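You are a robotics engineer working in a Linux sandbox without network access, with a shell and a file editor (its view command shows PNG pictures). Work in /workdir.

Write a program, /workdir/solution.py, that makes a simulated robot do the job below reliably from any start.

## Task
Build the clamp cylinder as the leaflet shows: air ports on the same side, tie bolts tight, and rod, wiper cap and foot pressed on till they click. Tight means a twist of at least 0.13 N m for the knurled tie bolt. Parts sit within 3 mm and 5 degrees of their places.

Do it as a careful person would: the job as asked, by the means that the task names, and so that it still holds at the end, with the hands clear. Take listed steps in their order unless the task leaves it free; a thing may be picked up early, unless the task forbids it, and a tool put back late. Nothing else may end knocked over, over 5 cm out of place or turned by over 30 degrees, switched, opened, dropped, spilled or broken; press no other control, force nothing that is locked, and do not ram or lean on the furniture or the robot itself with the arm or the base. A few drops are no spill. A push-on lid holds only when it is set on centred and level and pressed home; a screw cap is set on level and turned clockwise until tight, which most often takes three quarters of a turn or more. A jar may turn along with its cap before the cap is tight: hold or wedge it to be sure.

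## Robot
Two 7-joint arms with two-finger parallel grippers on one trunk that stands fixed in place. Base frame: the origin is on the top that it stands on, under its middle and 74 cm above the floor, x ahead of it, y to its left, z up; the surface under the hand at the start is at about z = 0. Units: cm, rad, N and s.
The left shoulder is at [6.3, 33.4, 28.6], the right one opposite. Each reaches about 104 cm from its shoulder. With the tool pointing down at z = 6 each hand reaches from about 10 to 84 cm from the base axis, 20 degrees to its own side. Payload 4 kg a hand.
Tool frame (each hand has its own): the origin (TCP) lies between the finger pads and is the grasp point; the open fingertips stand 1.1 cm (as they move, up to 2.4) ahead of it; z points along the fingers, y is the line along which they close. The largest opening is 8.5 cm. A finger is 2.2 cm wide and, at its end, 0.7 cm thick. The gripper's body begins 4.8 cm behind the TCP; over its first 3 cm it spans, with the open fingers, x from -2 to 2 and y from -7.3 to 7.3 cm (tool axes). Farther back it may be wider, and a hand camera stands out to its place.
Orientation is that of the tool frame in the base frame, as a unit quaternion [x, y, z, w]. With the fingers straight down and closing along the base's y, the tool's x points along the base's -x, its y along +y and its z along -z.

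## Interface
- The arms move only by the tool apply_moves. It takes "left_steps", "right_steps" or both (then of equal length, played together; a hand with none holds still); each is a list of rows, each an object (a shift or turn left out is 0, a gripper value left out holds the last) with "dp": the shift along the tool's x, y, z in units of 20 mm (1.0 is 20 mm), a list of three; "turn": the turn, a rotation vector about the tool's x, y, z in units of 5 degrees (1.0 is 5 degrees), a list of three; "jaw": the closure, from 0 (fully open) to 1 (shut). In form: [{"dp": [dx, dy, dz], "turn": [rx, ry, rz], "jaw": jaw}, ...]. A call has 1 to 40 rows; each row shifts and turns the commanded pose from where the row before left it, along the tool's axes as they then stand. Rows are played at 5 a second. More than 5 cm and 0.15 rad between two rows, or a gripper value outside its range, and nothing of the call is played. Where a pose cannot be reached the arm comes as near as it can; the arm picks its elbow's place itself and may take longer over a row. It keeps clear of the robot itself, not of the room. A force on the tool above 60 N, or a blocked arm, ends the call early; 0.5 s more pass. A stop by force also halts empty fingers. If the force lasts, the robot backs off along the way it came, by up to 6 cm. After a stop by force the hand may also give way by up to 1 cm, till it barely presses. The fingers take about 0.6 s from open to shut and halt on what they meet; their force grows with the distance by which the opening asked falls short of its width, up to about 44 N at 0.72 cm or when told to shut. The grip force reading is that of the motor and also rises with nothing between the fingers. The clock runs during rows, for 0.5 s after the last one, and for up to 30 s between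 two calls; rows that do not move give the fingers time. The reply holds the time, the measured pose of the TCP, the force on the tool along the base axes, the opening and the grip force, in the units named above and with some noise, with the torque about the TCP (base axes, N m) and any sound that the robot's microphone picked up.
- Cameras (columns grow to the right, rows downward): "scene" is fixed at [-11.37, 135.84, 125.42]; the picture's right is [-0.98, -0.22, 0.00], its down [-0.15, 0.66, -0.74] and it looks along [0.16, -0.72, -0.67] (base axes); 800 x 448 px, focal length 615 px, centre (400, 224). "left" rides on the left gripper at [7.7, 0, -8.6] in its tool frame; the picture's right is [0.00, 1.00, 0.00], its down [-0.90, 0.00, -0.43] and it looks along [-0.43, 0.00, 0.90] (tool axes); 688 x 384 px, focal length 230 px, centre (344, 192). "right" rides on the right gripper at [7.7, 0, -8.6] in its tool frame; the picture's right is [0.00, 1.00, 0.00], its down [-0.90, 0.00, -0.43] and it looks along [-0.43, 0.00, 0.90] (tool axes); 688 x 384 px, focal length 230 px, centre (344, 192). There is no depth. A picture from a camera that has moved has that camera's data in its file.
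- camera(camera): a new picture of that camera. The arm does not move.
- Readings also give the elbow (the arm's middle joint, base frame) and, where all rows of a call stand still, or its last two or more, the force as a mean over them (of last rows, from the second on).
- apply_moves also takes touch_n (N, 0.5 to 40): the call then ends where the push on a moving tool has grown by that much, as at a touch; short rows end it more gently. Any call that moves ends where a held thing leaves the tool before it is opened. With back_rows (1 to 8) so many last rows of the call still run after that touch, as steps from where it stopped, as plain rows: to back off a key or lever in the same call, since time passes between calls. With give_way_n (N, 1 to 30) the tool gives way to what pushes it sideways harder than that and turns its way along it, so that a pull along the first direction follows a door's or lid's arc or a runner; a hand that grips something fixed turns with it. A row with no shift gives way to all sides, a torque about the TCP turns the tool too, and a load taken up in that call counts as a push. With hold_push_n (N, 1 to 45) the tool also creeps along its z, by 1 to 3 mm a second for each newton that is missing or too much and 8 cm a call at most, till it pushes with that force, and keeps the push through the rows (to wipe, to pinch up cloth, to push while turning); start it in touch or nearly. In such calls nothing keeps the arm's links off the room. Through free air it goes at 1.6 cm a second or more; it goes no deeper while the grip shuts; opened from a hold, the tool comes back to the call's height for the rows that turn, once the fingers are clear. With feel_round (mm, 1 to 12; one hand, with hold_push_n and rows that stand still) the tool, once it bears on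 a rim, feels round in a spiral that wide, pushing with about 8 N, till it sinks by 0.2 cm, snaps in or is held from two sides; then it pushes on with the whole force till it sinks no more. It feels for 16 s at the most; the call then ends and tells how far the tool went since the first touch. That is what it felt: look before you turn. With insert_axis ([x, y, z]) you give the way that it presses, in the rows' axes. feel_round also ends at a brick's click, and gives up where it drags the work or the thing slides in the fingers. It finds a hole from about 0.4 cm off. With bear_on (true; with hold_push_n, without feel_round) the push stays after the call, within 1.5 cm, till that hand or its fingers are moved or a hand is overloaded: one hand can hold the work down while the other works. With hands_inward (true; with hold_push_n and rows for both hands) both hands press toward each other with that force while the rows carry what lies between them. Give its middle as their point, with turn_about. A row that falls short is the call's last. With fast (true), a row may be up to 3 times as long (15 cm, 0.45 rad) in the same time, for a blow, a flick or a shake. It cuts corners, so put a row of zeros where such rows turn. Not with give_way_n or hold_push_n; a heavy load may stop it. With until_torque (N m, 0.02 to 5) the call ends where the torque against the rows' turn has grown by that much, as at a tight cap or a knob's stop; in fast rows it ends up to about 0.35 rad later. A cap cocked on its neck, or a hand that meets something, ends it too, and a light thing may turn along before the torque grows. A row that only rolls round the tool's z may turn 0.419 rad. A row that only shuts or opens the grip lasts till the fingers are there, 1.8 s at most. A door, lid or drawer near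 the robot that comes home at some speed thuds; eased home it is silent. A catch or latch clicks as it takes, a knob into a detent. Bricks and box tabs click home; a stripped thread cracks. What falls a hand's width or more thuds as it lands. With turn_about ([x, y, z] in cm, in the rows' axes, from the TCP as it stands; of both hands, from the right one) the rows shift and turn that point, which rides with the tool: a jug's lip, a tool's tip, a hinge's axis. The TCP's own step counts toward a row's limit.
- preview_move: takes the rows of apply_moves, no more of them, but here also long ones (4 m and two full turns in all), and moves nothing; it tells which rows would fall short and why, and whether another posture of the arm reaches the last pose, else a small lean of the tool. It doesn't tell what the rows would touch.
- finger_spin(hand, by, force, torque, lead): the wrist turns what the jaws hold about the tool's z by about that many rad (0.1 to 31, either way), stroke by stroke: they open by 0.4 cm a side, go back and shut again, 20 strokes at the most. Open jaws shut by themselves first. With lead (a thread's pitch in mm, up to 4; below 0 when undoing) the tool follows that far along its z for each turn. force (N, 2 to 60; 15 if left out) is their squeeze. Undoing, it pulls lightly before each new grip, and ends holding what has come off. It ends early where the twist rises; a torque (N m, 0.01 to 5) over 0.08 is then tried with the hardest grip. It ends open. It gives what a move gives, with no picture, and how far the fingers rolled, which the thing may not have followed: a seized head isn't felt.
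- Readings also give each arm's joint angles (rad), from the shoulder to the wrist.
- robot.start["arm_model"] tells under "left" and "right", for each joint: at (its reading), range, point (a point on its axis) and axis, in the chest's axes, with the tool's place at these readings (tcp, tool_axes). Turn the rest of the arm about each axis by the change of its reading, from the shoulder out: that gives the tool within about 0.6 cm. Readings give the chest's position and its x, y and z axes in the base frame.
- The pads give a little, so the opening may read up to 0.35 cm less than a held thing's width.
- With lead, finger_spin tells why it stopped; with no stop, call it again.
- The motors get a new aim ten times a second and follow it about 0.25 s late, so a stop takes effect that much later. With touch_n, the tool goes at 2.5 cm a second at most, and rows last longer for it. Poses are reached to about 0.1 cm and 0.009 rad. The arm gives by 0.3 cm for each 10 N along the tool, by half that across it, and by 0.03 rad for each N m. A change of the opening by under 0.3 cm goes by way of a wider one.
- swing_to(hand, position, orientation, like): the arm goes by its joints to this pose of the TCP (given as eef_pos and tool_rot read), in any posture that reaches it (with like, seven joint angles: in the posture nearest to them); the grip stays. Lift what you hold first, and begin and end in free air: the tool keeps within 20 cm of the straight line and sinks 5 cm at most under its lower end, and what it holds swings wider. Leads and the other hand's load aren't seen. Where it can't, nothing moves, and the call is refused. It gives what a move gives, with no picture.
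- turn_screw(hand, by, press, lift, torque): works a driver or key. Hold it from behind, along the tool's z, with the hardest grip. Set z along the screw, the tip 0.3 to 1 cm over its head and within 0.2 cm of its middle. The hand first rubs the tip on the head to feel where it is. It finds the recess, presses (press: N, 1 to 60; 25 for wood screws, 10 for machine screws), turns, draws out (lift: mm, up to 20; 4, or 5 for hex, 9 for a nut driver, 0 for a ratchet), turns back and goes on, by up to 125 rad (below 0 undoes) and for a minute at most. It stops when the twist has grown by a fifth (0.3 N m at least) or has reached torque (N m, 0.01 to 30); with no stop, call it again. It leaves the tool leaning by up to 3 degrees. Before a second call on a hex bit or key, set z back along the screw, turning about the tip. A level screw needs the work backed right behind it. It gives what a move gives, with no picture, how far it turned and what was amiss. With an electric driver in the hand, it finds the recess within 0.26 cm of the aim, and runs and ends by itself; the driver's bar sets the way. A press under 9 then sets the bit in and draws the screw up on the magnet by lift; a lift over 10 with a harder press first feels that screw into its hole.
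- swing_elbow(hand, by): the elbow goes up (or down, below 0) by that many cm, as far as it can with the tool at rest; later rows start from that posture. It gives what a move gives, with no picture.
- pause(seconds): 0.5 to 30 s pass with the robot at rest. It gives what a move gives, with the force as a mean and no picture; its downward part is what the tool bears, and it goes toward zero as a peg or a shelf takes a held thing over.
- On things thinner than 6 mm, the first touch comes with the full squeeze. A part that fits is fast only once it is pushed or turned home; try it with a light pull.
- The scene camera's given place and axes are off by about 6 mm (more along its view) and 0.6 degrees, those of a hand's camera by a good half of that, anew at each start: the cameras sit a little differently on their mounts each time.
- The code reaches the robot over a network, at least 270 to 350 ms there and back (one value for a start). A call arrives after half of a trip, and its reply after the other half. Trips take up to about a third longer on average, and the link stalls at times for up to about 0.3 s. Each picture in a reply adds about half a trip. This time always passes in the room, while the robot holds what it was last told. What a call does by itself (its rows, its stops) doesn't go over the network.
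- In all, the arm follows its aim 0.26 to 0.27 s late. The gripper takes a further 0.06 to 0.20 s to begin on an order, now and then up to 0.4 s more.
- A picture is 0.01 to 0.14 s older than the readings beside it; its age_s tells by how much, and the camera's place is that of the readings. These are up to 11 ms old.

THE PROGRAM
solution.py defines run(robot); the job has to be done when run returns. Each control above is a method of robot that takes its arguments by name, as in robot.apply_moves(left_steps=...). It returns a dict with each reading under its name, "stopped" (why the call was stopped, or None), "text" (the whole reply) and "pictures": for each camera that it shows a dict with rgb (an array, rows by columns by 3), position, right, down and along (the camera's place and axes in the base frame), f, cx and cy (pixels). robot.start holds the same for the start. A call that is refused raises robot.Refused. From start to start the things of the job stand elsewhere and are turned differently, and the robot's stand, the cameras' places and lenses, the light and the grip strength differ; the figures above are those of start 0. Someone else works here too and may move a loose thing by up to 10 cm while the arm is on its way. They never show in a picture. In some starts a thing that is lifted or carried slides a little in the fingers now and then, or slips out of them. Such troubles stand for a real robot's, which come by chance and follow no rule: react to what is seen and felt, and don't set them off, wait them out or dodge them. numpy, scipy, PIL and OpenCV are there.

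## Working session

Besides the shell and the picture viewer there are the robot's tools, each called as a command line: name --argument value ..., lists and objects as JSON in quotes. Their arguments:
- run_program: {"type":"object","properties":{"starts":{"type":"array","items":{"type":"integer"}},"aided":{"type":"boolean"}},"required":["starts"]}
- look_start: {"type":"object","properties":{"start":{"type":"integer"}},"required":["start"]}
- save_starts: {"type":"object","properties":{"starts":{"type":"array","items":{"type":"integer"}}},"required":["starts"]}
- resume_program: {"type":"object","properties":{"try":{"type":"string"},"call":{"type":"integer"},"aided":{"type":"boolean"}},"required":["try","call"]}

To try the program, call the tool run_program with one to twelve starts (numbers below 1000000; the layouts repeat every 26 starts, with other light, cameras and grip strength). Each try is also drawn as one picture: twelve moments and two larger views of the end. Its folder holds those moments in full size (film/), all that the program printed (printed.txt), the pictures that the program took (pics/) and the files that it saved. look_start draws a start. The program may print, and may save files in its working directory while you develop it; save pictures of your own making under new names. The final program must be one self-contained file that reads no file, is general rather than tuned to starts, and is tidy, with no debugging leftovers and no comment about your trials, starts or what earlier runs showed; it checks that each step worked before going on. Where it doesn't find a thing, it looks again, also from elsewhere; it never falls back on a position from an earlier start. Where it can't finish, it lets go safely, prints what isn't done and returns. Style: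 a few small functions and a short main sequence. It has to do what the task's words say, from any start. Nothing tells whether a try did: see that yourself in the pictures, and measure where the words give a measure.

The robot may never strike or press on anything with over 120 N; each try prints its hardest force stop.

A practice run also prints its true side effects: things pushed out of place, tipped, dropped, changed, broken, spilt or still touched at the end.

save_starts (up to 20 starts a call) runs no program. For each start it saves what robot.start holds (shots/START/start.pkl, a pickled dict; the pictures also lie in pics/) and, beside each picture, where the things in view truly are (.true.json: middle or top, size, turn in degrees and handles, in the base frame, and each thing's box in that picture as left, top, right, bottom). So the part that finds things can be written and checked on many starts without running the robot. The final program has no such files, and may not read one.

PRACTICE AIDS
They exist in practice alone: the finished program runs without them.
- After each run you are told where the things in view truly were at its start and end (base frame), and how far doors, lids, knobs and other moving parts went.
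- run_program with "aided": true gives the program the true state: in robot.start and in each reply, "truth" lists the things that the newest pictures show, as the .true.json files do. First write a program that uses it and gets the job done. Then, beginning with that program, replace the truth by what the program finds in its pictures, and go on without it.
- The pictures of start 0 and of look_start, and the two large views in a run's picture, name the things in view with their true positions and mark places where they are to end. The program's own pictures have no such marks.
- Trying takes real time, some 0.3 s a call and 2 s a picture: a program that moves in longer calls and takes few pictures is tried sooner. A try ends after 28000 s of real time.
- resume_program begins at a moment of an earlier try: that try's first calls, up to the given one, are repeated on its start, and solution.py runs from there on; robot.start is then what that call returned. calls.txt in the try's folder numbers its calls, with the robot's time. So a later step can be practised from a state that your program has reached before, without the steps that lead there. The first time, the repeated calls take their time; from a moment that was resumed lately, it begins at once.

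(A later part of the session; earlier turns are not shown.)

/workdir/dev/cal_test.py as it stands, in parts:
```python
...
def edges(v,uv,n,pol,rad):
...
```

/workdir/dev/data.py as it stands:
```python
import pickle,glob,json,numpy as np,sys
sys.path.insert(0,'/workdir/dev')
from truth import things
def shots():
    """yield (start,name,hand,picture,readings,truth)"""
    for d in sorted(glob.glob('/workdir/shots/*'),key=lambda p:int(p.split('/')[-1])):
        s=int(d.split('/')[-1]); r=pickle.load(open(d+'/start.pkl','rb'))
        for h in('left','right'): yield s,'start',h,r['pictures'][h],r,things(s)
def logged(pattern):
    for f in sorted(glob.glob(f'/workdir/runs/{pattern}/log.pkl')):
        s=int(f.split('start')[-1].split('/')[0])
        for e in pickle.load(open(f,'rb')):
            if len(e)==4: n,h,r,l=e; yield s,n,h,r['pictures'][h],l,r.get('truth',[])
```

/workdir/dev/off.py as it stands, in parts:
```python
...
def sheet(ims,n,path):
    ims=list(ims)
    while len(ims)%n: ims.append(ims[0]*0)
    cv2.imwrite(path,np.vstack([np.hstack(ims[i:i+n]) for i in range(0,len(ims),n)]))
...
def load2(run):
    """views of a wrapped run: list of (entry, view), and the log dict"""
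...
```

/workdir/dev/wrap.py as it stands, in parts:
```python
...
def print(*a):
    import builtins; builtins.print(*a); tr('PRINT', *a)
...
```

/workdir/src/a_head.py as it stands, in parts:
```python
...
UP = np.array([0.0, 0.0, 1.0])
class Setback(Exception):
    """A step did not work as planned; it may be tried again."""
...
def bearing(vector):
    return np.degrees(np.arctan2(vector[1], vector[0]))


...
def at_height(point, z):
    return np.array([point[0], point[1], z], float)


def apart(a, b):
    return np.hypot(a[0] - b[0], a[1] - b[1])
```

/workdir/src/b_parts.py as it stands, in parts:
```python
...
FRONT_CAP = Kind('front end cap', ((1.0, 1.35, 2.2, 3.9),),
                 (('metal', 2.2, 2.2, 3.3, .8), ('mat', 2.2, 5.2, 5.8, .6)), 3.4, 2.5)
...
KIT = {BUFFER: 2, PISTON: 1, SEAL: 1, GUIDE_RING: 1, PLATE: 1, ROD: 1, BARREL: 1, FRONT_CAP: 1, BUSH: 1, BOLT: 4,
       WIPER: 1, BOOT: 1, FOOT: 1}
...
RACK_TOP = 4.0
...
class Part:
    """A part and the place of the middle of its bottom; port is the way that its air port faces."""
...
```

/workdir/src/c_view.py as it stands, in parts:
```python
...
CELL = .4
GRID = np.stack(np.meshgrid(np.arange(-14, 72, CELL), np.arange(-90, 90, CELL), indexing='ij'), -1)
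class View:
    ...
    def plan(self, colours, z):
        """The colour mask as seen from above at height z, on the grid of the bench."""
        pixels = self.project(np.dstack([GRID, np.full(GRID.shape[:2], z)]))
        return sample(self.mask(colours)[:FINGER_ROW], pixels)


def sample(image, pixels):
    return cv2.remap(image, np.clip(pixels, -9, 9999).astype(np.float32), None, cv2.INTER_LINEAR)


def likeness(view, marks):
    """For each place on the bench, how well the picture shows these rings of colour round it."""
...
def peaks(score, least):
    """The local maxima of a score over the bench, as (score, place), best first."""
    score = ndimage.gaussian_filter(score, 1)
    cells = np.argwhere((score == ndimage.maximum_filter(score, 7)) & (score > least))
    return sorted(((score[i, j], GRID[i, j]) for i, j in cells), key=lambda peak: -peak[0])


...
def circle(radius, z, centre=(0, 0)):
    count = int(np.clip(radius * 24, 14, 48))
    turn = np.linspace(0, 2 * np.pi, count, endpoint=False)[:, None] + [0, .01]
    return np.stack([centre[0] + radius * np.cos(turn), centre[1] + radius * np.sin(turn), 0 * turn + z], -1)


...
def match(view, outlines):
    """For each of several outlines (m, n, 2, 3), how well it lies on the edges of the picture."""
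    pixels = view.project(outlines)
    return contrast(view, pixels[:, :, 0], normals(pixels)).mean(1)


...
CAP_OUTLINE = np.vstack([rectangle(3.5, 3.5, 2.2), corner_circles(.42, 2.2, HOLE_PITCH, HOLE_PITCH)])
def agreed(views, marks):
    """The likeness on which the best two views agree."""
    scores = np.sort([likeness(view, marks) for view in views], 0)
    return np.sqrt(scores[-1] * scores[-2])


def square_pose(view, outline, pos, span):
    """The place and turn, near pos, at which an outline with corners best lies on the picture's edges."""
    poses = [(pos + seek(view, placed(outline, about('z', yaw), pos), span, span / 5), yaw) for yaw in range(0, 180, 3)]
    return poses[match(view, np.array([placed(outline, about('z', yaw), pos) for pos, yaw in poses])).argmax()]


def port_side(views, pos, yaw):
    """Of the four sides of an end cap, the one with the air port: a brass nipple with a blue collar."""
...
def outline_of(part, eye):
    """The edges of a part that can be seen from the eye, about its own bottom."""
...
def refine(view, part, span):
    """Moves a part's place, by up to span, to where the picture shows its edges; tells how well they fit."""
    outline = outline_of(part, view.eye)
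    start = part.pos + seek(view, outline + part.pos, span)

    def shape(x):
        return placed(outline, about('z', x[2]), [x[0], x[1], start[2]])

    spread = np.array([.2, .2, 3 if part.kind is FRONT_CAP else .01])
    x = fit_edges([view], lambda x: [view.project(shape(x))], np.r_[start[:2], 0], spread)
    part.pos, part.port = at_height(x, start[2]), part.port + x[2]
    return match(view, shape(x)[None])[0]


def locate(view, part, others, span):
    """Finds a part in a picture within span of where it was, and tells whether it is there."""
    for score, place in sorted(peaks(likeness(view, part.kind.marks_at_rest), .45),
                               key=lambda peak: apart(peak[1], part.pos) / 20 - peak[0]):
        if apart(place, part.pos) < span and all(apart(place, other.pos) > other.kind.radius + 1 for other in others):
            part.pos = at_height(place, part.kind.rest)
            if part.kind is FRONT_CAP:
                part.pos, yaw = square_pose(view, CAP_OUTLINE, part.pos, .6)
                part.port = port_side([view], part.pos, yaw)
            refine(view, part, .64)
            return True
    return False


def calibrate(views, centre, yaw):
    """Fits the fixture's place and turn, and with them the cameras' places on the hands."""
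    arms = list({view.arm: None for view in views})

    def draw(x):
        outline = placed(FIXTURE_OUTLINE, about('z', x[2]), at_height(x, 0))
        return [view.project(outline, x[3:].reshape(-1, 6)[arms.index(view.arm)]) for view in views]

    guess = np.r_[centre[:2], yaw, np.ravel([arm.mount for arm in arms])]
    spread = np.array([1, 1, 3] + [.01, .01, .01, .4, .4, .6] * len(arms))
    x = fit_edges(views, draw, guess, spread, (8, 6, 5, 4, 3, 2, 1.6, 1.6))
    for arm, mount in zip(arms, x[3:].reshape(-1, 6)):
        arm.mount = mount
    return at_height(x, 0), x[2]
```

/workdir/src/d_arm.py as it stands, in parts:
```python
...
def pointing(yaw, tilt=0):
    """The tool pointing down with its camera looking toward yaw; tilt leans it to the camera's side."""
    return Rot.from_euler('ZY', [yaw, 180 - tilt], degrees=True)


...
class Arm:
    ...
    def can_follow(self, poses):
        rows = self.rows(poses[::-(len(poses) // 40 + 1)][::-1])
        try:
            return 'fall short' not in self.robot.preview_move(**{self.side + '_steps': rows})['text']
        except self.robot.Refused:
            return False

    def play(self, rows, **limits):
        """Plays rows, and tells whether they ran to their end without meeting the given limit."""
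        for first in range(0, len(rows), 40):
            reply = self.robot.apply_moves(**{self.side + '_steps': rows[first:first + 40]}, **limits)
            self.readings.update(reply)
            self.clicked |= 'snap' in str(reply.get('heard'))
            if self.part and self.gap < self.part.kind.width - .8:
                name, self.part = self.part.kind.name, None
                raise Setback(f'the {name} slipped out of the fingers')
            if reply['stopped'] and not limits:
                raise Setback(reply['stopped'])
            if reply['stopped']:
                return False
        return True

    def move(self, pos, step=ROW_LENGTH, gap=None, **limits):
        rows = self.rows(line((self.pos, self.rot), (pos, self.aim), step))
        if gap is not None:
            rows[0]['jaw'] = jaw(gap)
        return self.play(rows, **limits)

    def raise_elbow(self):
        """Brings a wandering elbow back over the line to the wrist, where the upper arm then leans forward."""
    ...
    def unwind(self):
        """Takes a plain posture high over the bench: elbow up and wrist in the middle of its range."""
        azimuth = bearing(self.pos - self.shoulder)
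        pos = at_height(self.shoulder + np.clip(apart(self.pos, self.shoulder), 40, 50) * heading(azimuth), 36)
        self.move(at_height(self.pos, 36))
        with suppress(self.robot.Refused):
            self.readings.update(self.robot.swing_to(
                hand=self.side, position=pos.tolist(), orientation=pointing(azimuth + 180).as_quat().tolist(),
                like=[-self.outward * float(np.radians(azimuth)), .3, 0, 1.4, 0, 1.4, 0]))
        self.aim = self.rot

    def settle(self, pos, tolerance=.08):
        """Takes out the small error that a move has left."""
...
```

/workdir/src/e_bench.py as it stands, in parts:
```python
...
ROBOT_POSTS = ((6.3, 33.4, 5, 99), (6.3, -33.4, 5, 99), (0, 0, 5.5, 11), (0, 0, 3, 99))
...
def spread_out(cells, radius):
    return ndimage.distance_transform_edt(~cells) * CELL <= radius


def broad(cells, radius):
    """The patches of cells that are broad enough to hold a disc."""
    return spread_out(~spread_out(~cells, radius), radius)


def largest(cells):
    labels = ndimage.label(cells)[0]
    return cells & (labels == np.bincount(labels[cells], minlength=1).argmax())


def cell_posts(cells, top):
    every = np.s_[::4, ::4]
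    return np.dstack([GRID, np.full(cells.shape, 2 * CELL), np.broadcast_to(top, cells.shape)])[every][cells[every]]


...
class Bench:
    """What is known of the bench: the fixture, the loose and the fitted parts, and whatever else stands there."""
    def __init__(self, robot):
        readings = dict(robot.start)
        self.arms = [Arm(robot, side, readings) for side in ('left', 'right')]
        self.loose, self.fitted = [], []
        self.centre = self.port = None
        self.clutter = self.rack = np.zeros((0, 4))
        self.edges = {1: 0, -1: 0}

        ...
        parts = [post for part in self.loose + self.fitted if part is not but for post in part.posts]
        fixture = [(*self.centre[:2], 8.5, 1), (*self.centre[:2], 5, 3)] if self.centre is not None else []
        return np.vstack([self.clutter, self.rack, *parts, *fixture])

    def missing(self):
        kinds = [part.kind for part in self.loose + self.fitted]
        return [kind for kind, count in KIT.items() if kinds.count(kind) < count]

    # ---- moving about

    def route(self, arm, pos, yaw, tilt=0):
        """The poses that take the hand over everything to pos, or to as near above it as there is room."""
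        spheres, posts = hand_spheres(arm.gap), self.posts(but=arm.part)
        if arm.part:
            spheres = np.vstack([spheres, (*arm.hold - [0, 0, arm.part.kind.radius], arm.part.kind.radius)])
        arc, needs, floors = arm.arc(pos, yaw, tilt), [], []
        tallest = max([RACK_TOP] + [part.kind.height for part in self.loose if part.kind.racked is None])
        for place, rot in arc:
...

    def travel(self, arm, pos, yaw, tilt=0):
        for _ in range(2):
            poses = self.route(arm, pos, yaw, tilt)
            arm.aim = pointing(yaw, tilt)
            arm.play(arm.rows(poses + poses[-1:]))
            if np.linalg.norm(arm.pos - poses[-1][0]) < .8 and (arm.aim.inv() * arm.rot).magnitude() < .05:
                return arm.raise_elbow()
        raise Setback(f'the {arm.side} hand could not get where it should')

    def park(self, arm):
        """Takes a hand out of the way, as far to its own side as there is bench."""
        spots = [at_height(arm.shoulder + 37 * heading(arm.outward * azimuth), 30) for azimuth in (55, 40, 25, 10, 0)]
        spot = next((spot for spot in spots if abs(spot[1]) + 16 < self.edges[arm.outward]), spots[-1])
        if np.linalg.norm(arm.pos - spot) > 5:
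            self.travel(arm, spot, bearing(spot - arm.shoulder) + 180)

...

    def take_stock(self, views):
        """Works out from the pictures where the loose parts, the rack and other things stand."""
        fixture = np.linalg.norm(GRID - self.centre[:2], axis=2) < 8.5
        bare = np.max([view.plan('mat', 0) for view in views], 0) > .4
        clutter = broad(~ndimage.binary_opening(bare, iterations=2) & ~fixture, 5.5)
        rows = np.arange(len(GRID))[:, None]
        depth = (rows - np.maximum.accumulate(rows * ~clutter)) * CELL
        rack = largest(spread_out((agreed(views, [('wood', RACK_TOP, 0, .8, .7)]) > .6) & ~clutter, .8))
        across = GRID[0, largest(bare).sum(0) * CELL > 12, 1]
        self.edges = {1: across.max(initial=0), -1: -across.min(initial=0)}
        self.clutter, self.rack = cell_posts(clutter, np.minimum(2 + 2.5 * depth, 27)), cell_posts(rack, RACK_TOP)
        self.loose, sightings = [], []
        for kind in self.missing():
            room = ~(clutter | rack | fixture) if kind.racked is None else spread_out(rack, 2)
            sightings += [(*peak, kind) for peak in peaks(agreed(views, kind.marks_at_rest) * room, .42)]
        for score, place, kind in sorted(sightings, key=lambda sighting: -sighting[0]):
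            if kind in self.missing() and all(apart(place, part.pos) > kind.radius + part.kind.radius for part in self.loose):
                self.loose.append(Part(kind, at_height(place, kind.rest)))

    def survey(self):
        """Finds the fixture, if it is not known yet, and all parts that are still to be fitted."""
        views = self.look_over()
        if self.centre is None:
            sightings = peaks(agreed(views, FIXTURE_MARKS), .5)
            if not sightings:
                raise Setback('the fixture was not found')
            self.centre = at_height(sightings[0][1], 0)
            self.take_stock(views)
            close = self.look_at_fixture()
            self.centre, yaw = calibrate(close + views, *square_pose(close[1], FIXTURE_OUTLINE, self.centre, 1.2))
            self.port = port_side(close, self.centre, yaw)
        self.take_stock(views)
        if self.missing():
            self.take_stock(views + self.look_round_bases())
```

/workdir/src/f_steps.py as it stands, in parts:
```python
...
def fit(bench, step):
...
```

```bash
cd /workdir && mkdir -p old && cp -r src old/src_015 && python3 - <<'E'
import re
def sub(f,a,b,n=1):
    s=open(f).read(); assert s.count(a)>=1,(f,a); open(f,'w').write(s.replace(a,b) if n==0 else s.replace(a,b,n))
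f='src/c_view.py'
s=open(f).read()
i=s.index('def locate('); j=s.index('def calibrate(')
s=s[:i]+'''def pin_down(view, part):
    """Works out the exact place of a part that is roughly known, and for the front cap its turn."""
    if part.kind is FRONT_CAP:
        part.pos, yaw = square_pose(view, CAP_OUTLINE, part.pos, .6)
        part.port = port_side([view], part.pos, yaw)
    refine(view, part, .64)


def locate(view, part, room, span):
    """Finds a part in a picture, in the given cells within span of where it was, and tells whether it is there."""
    sightings = peaks(likeness(view, part.kind.marks_at_rest) * (room & cells_near(part.pos, span + 1)), .45)
    sightings = [(apart(place, part.pos) / 20 - score, *place) for score, place in sightings if apart(place, part.pos) < span]
    if sightings:
        part.pos = at_height(min(sightings)[1:], part.kind.rest)
        pin_down(view, part)
    return bool(sightings)


def height_error(view, part, low, high):
    """How much higher a part is than thought, between low and high; 0 unless the picture clearly shows it."""
    shifts = np.arange(low, high, .05)
    scores = match(view, outline_of(part, view.eye) + part.pos + shifts[:, None, None, None] * UP)
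    return shifts[scores.argmax()] if scores.max() > 1.15 * scores[np.abs(shifts) < .22].max() else 0


'''+s[j:]
s=s.replace('''def sample(image, pixels):''','''def cells_near(point, radius):
    return np.linalg.norm(GRID - point[:2], axis=2) < radius


def sample(image, pixels):''')
s=s.replace('''its edges; tells how well they fit."""''','''its edges."""''').replace('''    return match(view, shape(x)[None])[0]\n''','')
open(f,'w').write(s)

f='src/d_arm.py'
sub(f,'''            if self.part and self.gap < self.part.kind.width - .8:
                name, self.part = self.part.kind.name, None
                raise Setback(f'the {name} slipped out of the fingers')
''','''            if self.part and (self.gap < self.part.kind.width - .8 or 'left the tool' in str(reply['stopped'])):
                part, self.part = self.part, None
                part.pos = at_height(self.pos + self.rot.apply(self.hold), part.kind.rest)
                raise Setback(f'the {part.kind.name} slipped out of the fingers')
''')
sub(f,'''        azimuth = bearing(self.pos - self.shoulder)
        pos = at_height(self.shoulder + np.clip''','''        azimuth = np.clip(bearing(self.pos - self.shoulder), -50, 50)
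        pos = at_height(self.shoulder + np.clip''')
sub(f,'''        self.move(at_height(self.pos, 36))
''','''        self.aim = self.rot
        self.move(at_height(self.pos, max(self.pos[2], 36)))
''')

f='src/e_bench.py'
sub(f,'''def cell_posts(''','''def convex(cells):
    hull = cv2.convexHull(np.argwhere(cells)[:, ::-1].astype(np.int32)) if cells.any() else np.zeros((1, 2), np.int32)
    return cv2.fillConvexPoly(np.zeros(cells.shape, np.uint8), hull, 1) > 0


def cell_posts(''')
sub(f,'''        self.loose, self.fitted = [], []
        self.centre = self.port = None
''','''        self.loose, self.fitted, self.doubted = [], [], []
        self.centre = self.port = self.bare = self.open_mat = self.rack_middle = None
''')
sub(f,'''    # ---- moving about
''','''    def room_for(self, kind, but=None):
        """The cells in which a part of this kind may stand."""
        taken = [cells_near(part.pos, part.kind.radius + 1) for part in self.loose if part is not but]
        return (self.open_mat if kind.racked is None else self.rack_middle) & ~np.any(taken, 0)

    def doubt(self, part, reason):
        """Forgets a part, so that it is looked for again."""
        self.loose.remove(part)
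        self.doubted.append(part)
        return Setback(f'the {part.kind.name} {reason}')

    # ---- moving about
''')
s=open(f).read()
i=s.index('    def travel('); j=s.index('    def park(')
s=s[:i]+'''    def travel(self, arm, pos, yaw, tilt=0):
        for _ in range(2):
            if not arm.can_follow(self.route(arm, pos, yaw, tilt)):
                arm.unwind()
            poses = self.route(arm, pos, yaw, tilt)
            arm.aim = pointing(yaw, tilt)
            arm.play(arm.rows(poses + poses[-1:]))
            if np.linalg.norm(arm.pos - poses[-1][0]) < .8 and (arm.aim.inv() * arm.rot).magnitude() < .05:
                return arm.raise_elbow()
        raise Setback(f'the {arm.side} hand could not get where it should')

'''+s[j:]
i=s.index('    def take_stock('); j=s.index('    def survey(')
s=s[:i]+'''    def map_out(self, views):
        """Works out from the pictures where there is open mat, and where the rack and other things stand."""
        fixture = cells_near(self.centre, 8.5)
        self.bare = ndimage.binary_opening(np.max([view.plan('mat', 0) for view in views], 0) > .4, iterations=2)
        clutter = broad(~self.bare & ~fixture, 5.5)
        rows = np.arange(len(GRID))[:, None]
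        depth = (rows - np.maximum.accumulate(rows * ~clutter)) * CELL
        rack = convex(largest(spread_out((agreed(views, [('wood', RACK_TOP, 0, .8, .7)]) > .6) & ~clutter, .8)))
        across = GRID[0, largest(self.bare).sum(0) * CELL > 12, 1]
        self.edges = {1: across.max(initial=0), -1: -across.min(initial=0)}
        self.clutter, self.rack = cell_posts(clutter, np.minimum(2 + 2.5 * depth, 27)), cell_posts(rack, RACK_TOP)
        self.open_mat = ~np.any([clutter, rack, fixture] + [cells_near(post, post[2] + 2) for post in ROBOT_POSTS], 0)
        self.rack_middle = ~spread_out(~rack, 1.3)

    def take_stock(self, views):
        """Works out from the pictures where the loose parts stand."""
        self.map_out(views)
        self.loose, sightings = [], []
        for kind in self.missing():
            for score, place in peaks(agreed(views, kind.marks_at_rest) * self.room_for(kind), .42):
                doubts = sum(part.kind is kind and apart(part.pos, place) < 3 for part in self.doubted)
                sightings.append((score / (1 + doubts), place, kind))
        for score, place, kind in sorted(sightings, key=lambda sighting: -sighting[0]):
            if kind in self.missing() and all(apart(place, part.pos) > kind.radius + part.kind.radius for part in self.loose):
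                self.loose.append(Part(kind, at_height(place, kind.rest)))

'''+s[j:]
open(f,'w').write(s)
E
cat > tmp/stock.py <<'E'
exec(open('/workdir/dev/off.py').read())
import sys
def bench_of(d):
    b=Bench.__new__(Bench); b.loose=[];b.fitted=[];b.doubted=[];b.centre=d['centre'];b.port=d['port']; return b
ims=[]
for run in sys.argv[1:]:
    L,d=load2(run); s=int(run.split('start')[1]); T={}
    sv=[]
    for e in L:
        if e['tag']!='look_from': break
        sv.append(e)
    views=[e['view'] for e in sv[:10]+sv[16:]]
    for e in sv:
        for t in e['truth']: T[t['name'],tuple(t['centre'])]=t
    b=bench_of(d); b.take_stock(views); bad=[]; low=[]
    for p in b.loose:
        e=min([apart(t['centre'],p.pos) for t in T.values() if t['name']==p.kind.name]+[99])
        if e>1.2: bad.append((p.kind.name,p.pos[:2].round(),round(e,1)))
    for k in KIT:
        pk=peaks(agreed(views,k.marks_at_rest)*(b.open_mat if k.racked is None else b.rack_middle),.2)
        ok=[min([apart(t['centre'],p) for t in T.values() if t['name']==k.name]+[99])<1.5 for _,p in pk]
        t=[s_ for (s_,_),o in zip(pk,ok) if o][:KIT[k]]; g=max([s_ for (s_,_),o in zip(pk,ok) if not o]+[0])
        if len(t)<KIT[k] or min(t)<.65 or g>min(t)-.2: low.append('%s %.2f/%.2f'%(k.name.split()[-1],min(t) if len(t)==KIT[k] else 0,g))
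    print(run,len(views),'missing',[k.name for k in b.missing()],'bad',bad,'low',low)
    im=np.dstack([b.open_mat*120,b.bare*200,b.rack_middle*255]).astype(np.uint8)[::-1,::-1].copy()
    for p in b.loose: cv2.circle(im,(int(449-(p.pos[1]+90)/.4),int(214-(p.pos[0]+14)/.4)),2,(255,255,255),-1)
    ims.append(im)
sheet(ims,3,'tmp/a.png')
E
python3 tmp/stock.py 014_start16 014_start21 014_start9 015_start16 015_start19 015_start21 015_start22 015_start4 015_start9
```

```text
014_start16 13 missing [] bad [('knurled tie bolt', array([ 37., -50.]), np.float64(4.9))] low ['bolt 0.00/0.99']
014_start21 13 missing ['yellow buffer'] bad [('knurled tie bolt', array([ 32., -25.]), np.float64(4.7))] low ['buffer 0.00/0.00', 'bolt 0.00/1.08']
014_start9 10 missing [] bad [('knurled tie bolt', array([ 37., -35.]), np.float64(4.7)), ('cylinder barrel', array([18.,  7.]), np.float64(1.8))] low ['barrel 0.00/0.82', 'bolt 0.00/1.06']
015_start16 10 missing [] bad [('knurled tie bolt', array([ 40., -27.]), np.float64(9.2))] low ['rod 0.61/0.00', 'bolt 0.00/0.52']
015_start19 10 missing [] bad [('knurled tie bolt', array([ 32., -45.]), np.float64(4.7))] low ['cap 1.20/1.14', 'bolt 0.00/1.01']
015_start21 14 missing [] bad [('knurled tie bolt', array([ 32., -25.]), np.float64(4.7))] low ['rod 0.90/0.78', 'barrel 1.32/1.13', 'cap 1.19/1.12', 'bolt 0.00/1.09']
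015_start22 10 missing ['piston rod'] bad [('knurled tie bolt', array([ 37., -30.]), np.float64(5.1))] low ['rod 0.56/0.00', 'bush 0.60/0.61', 'bolt 0.00/0.79']
015_start4 10 missing [] bad [('knurled tie bolt', array([ 37., -20.]), np.float64(4.9))] low ['bolt 0.00/0.97']
015_start9 10 missing [] bad [('knurled tie bolt', array([ 37., -35.]), np.float64(4.7))] low ['rod 0.83/0.80', 'bolt 0.00/1.00']
```

View /workdir/tmp/a.png

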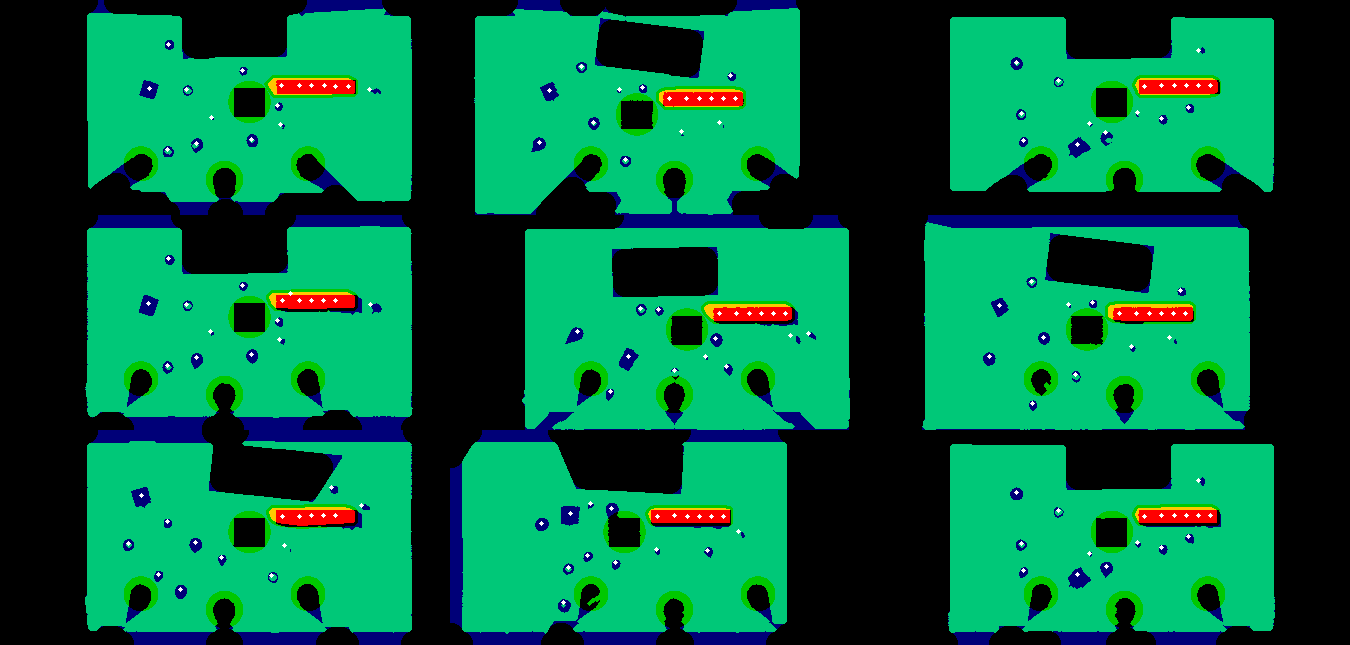

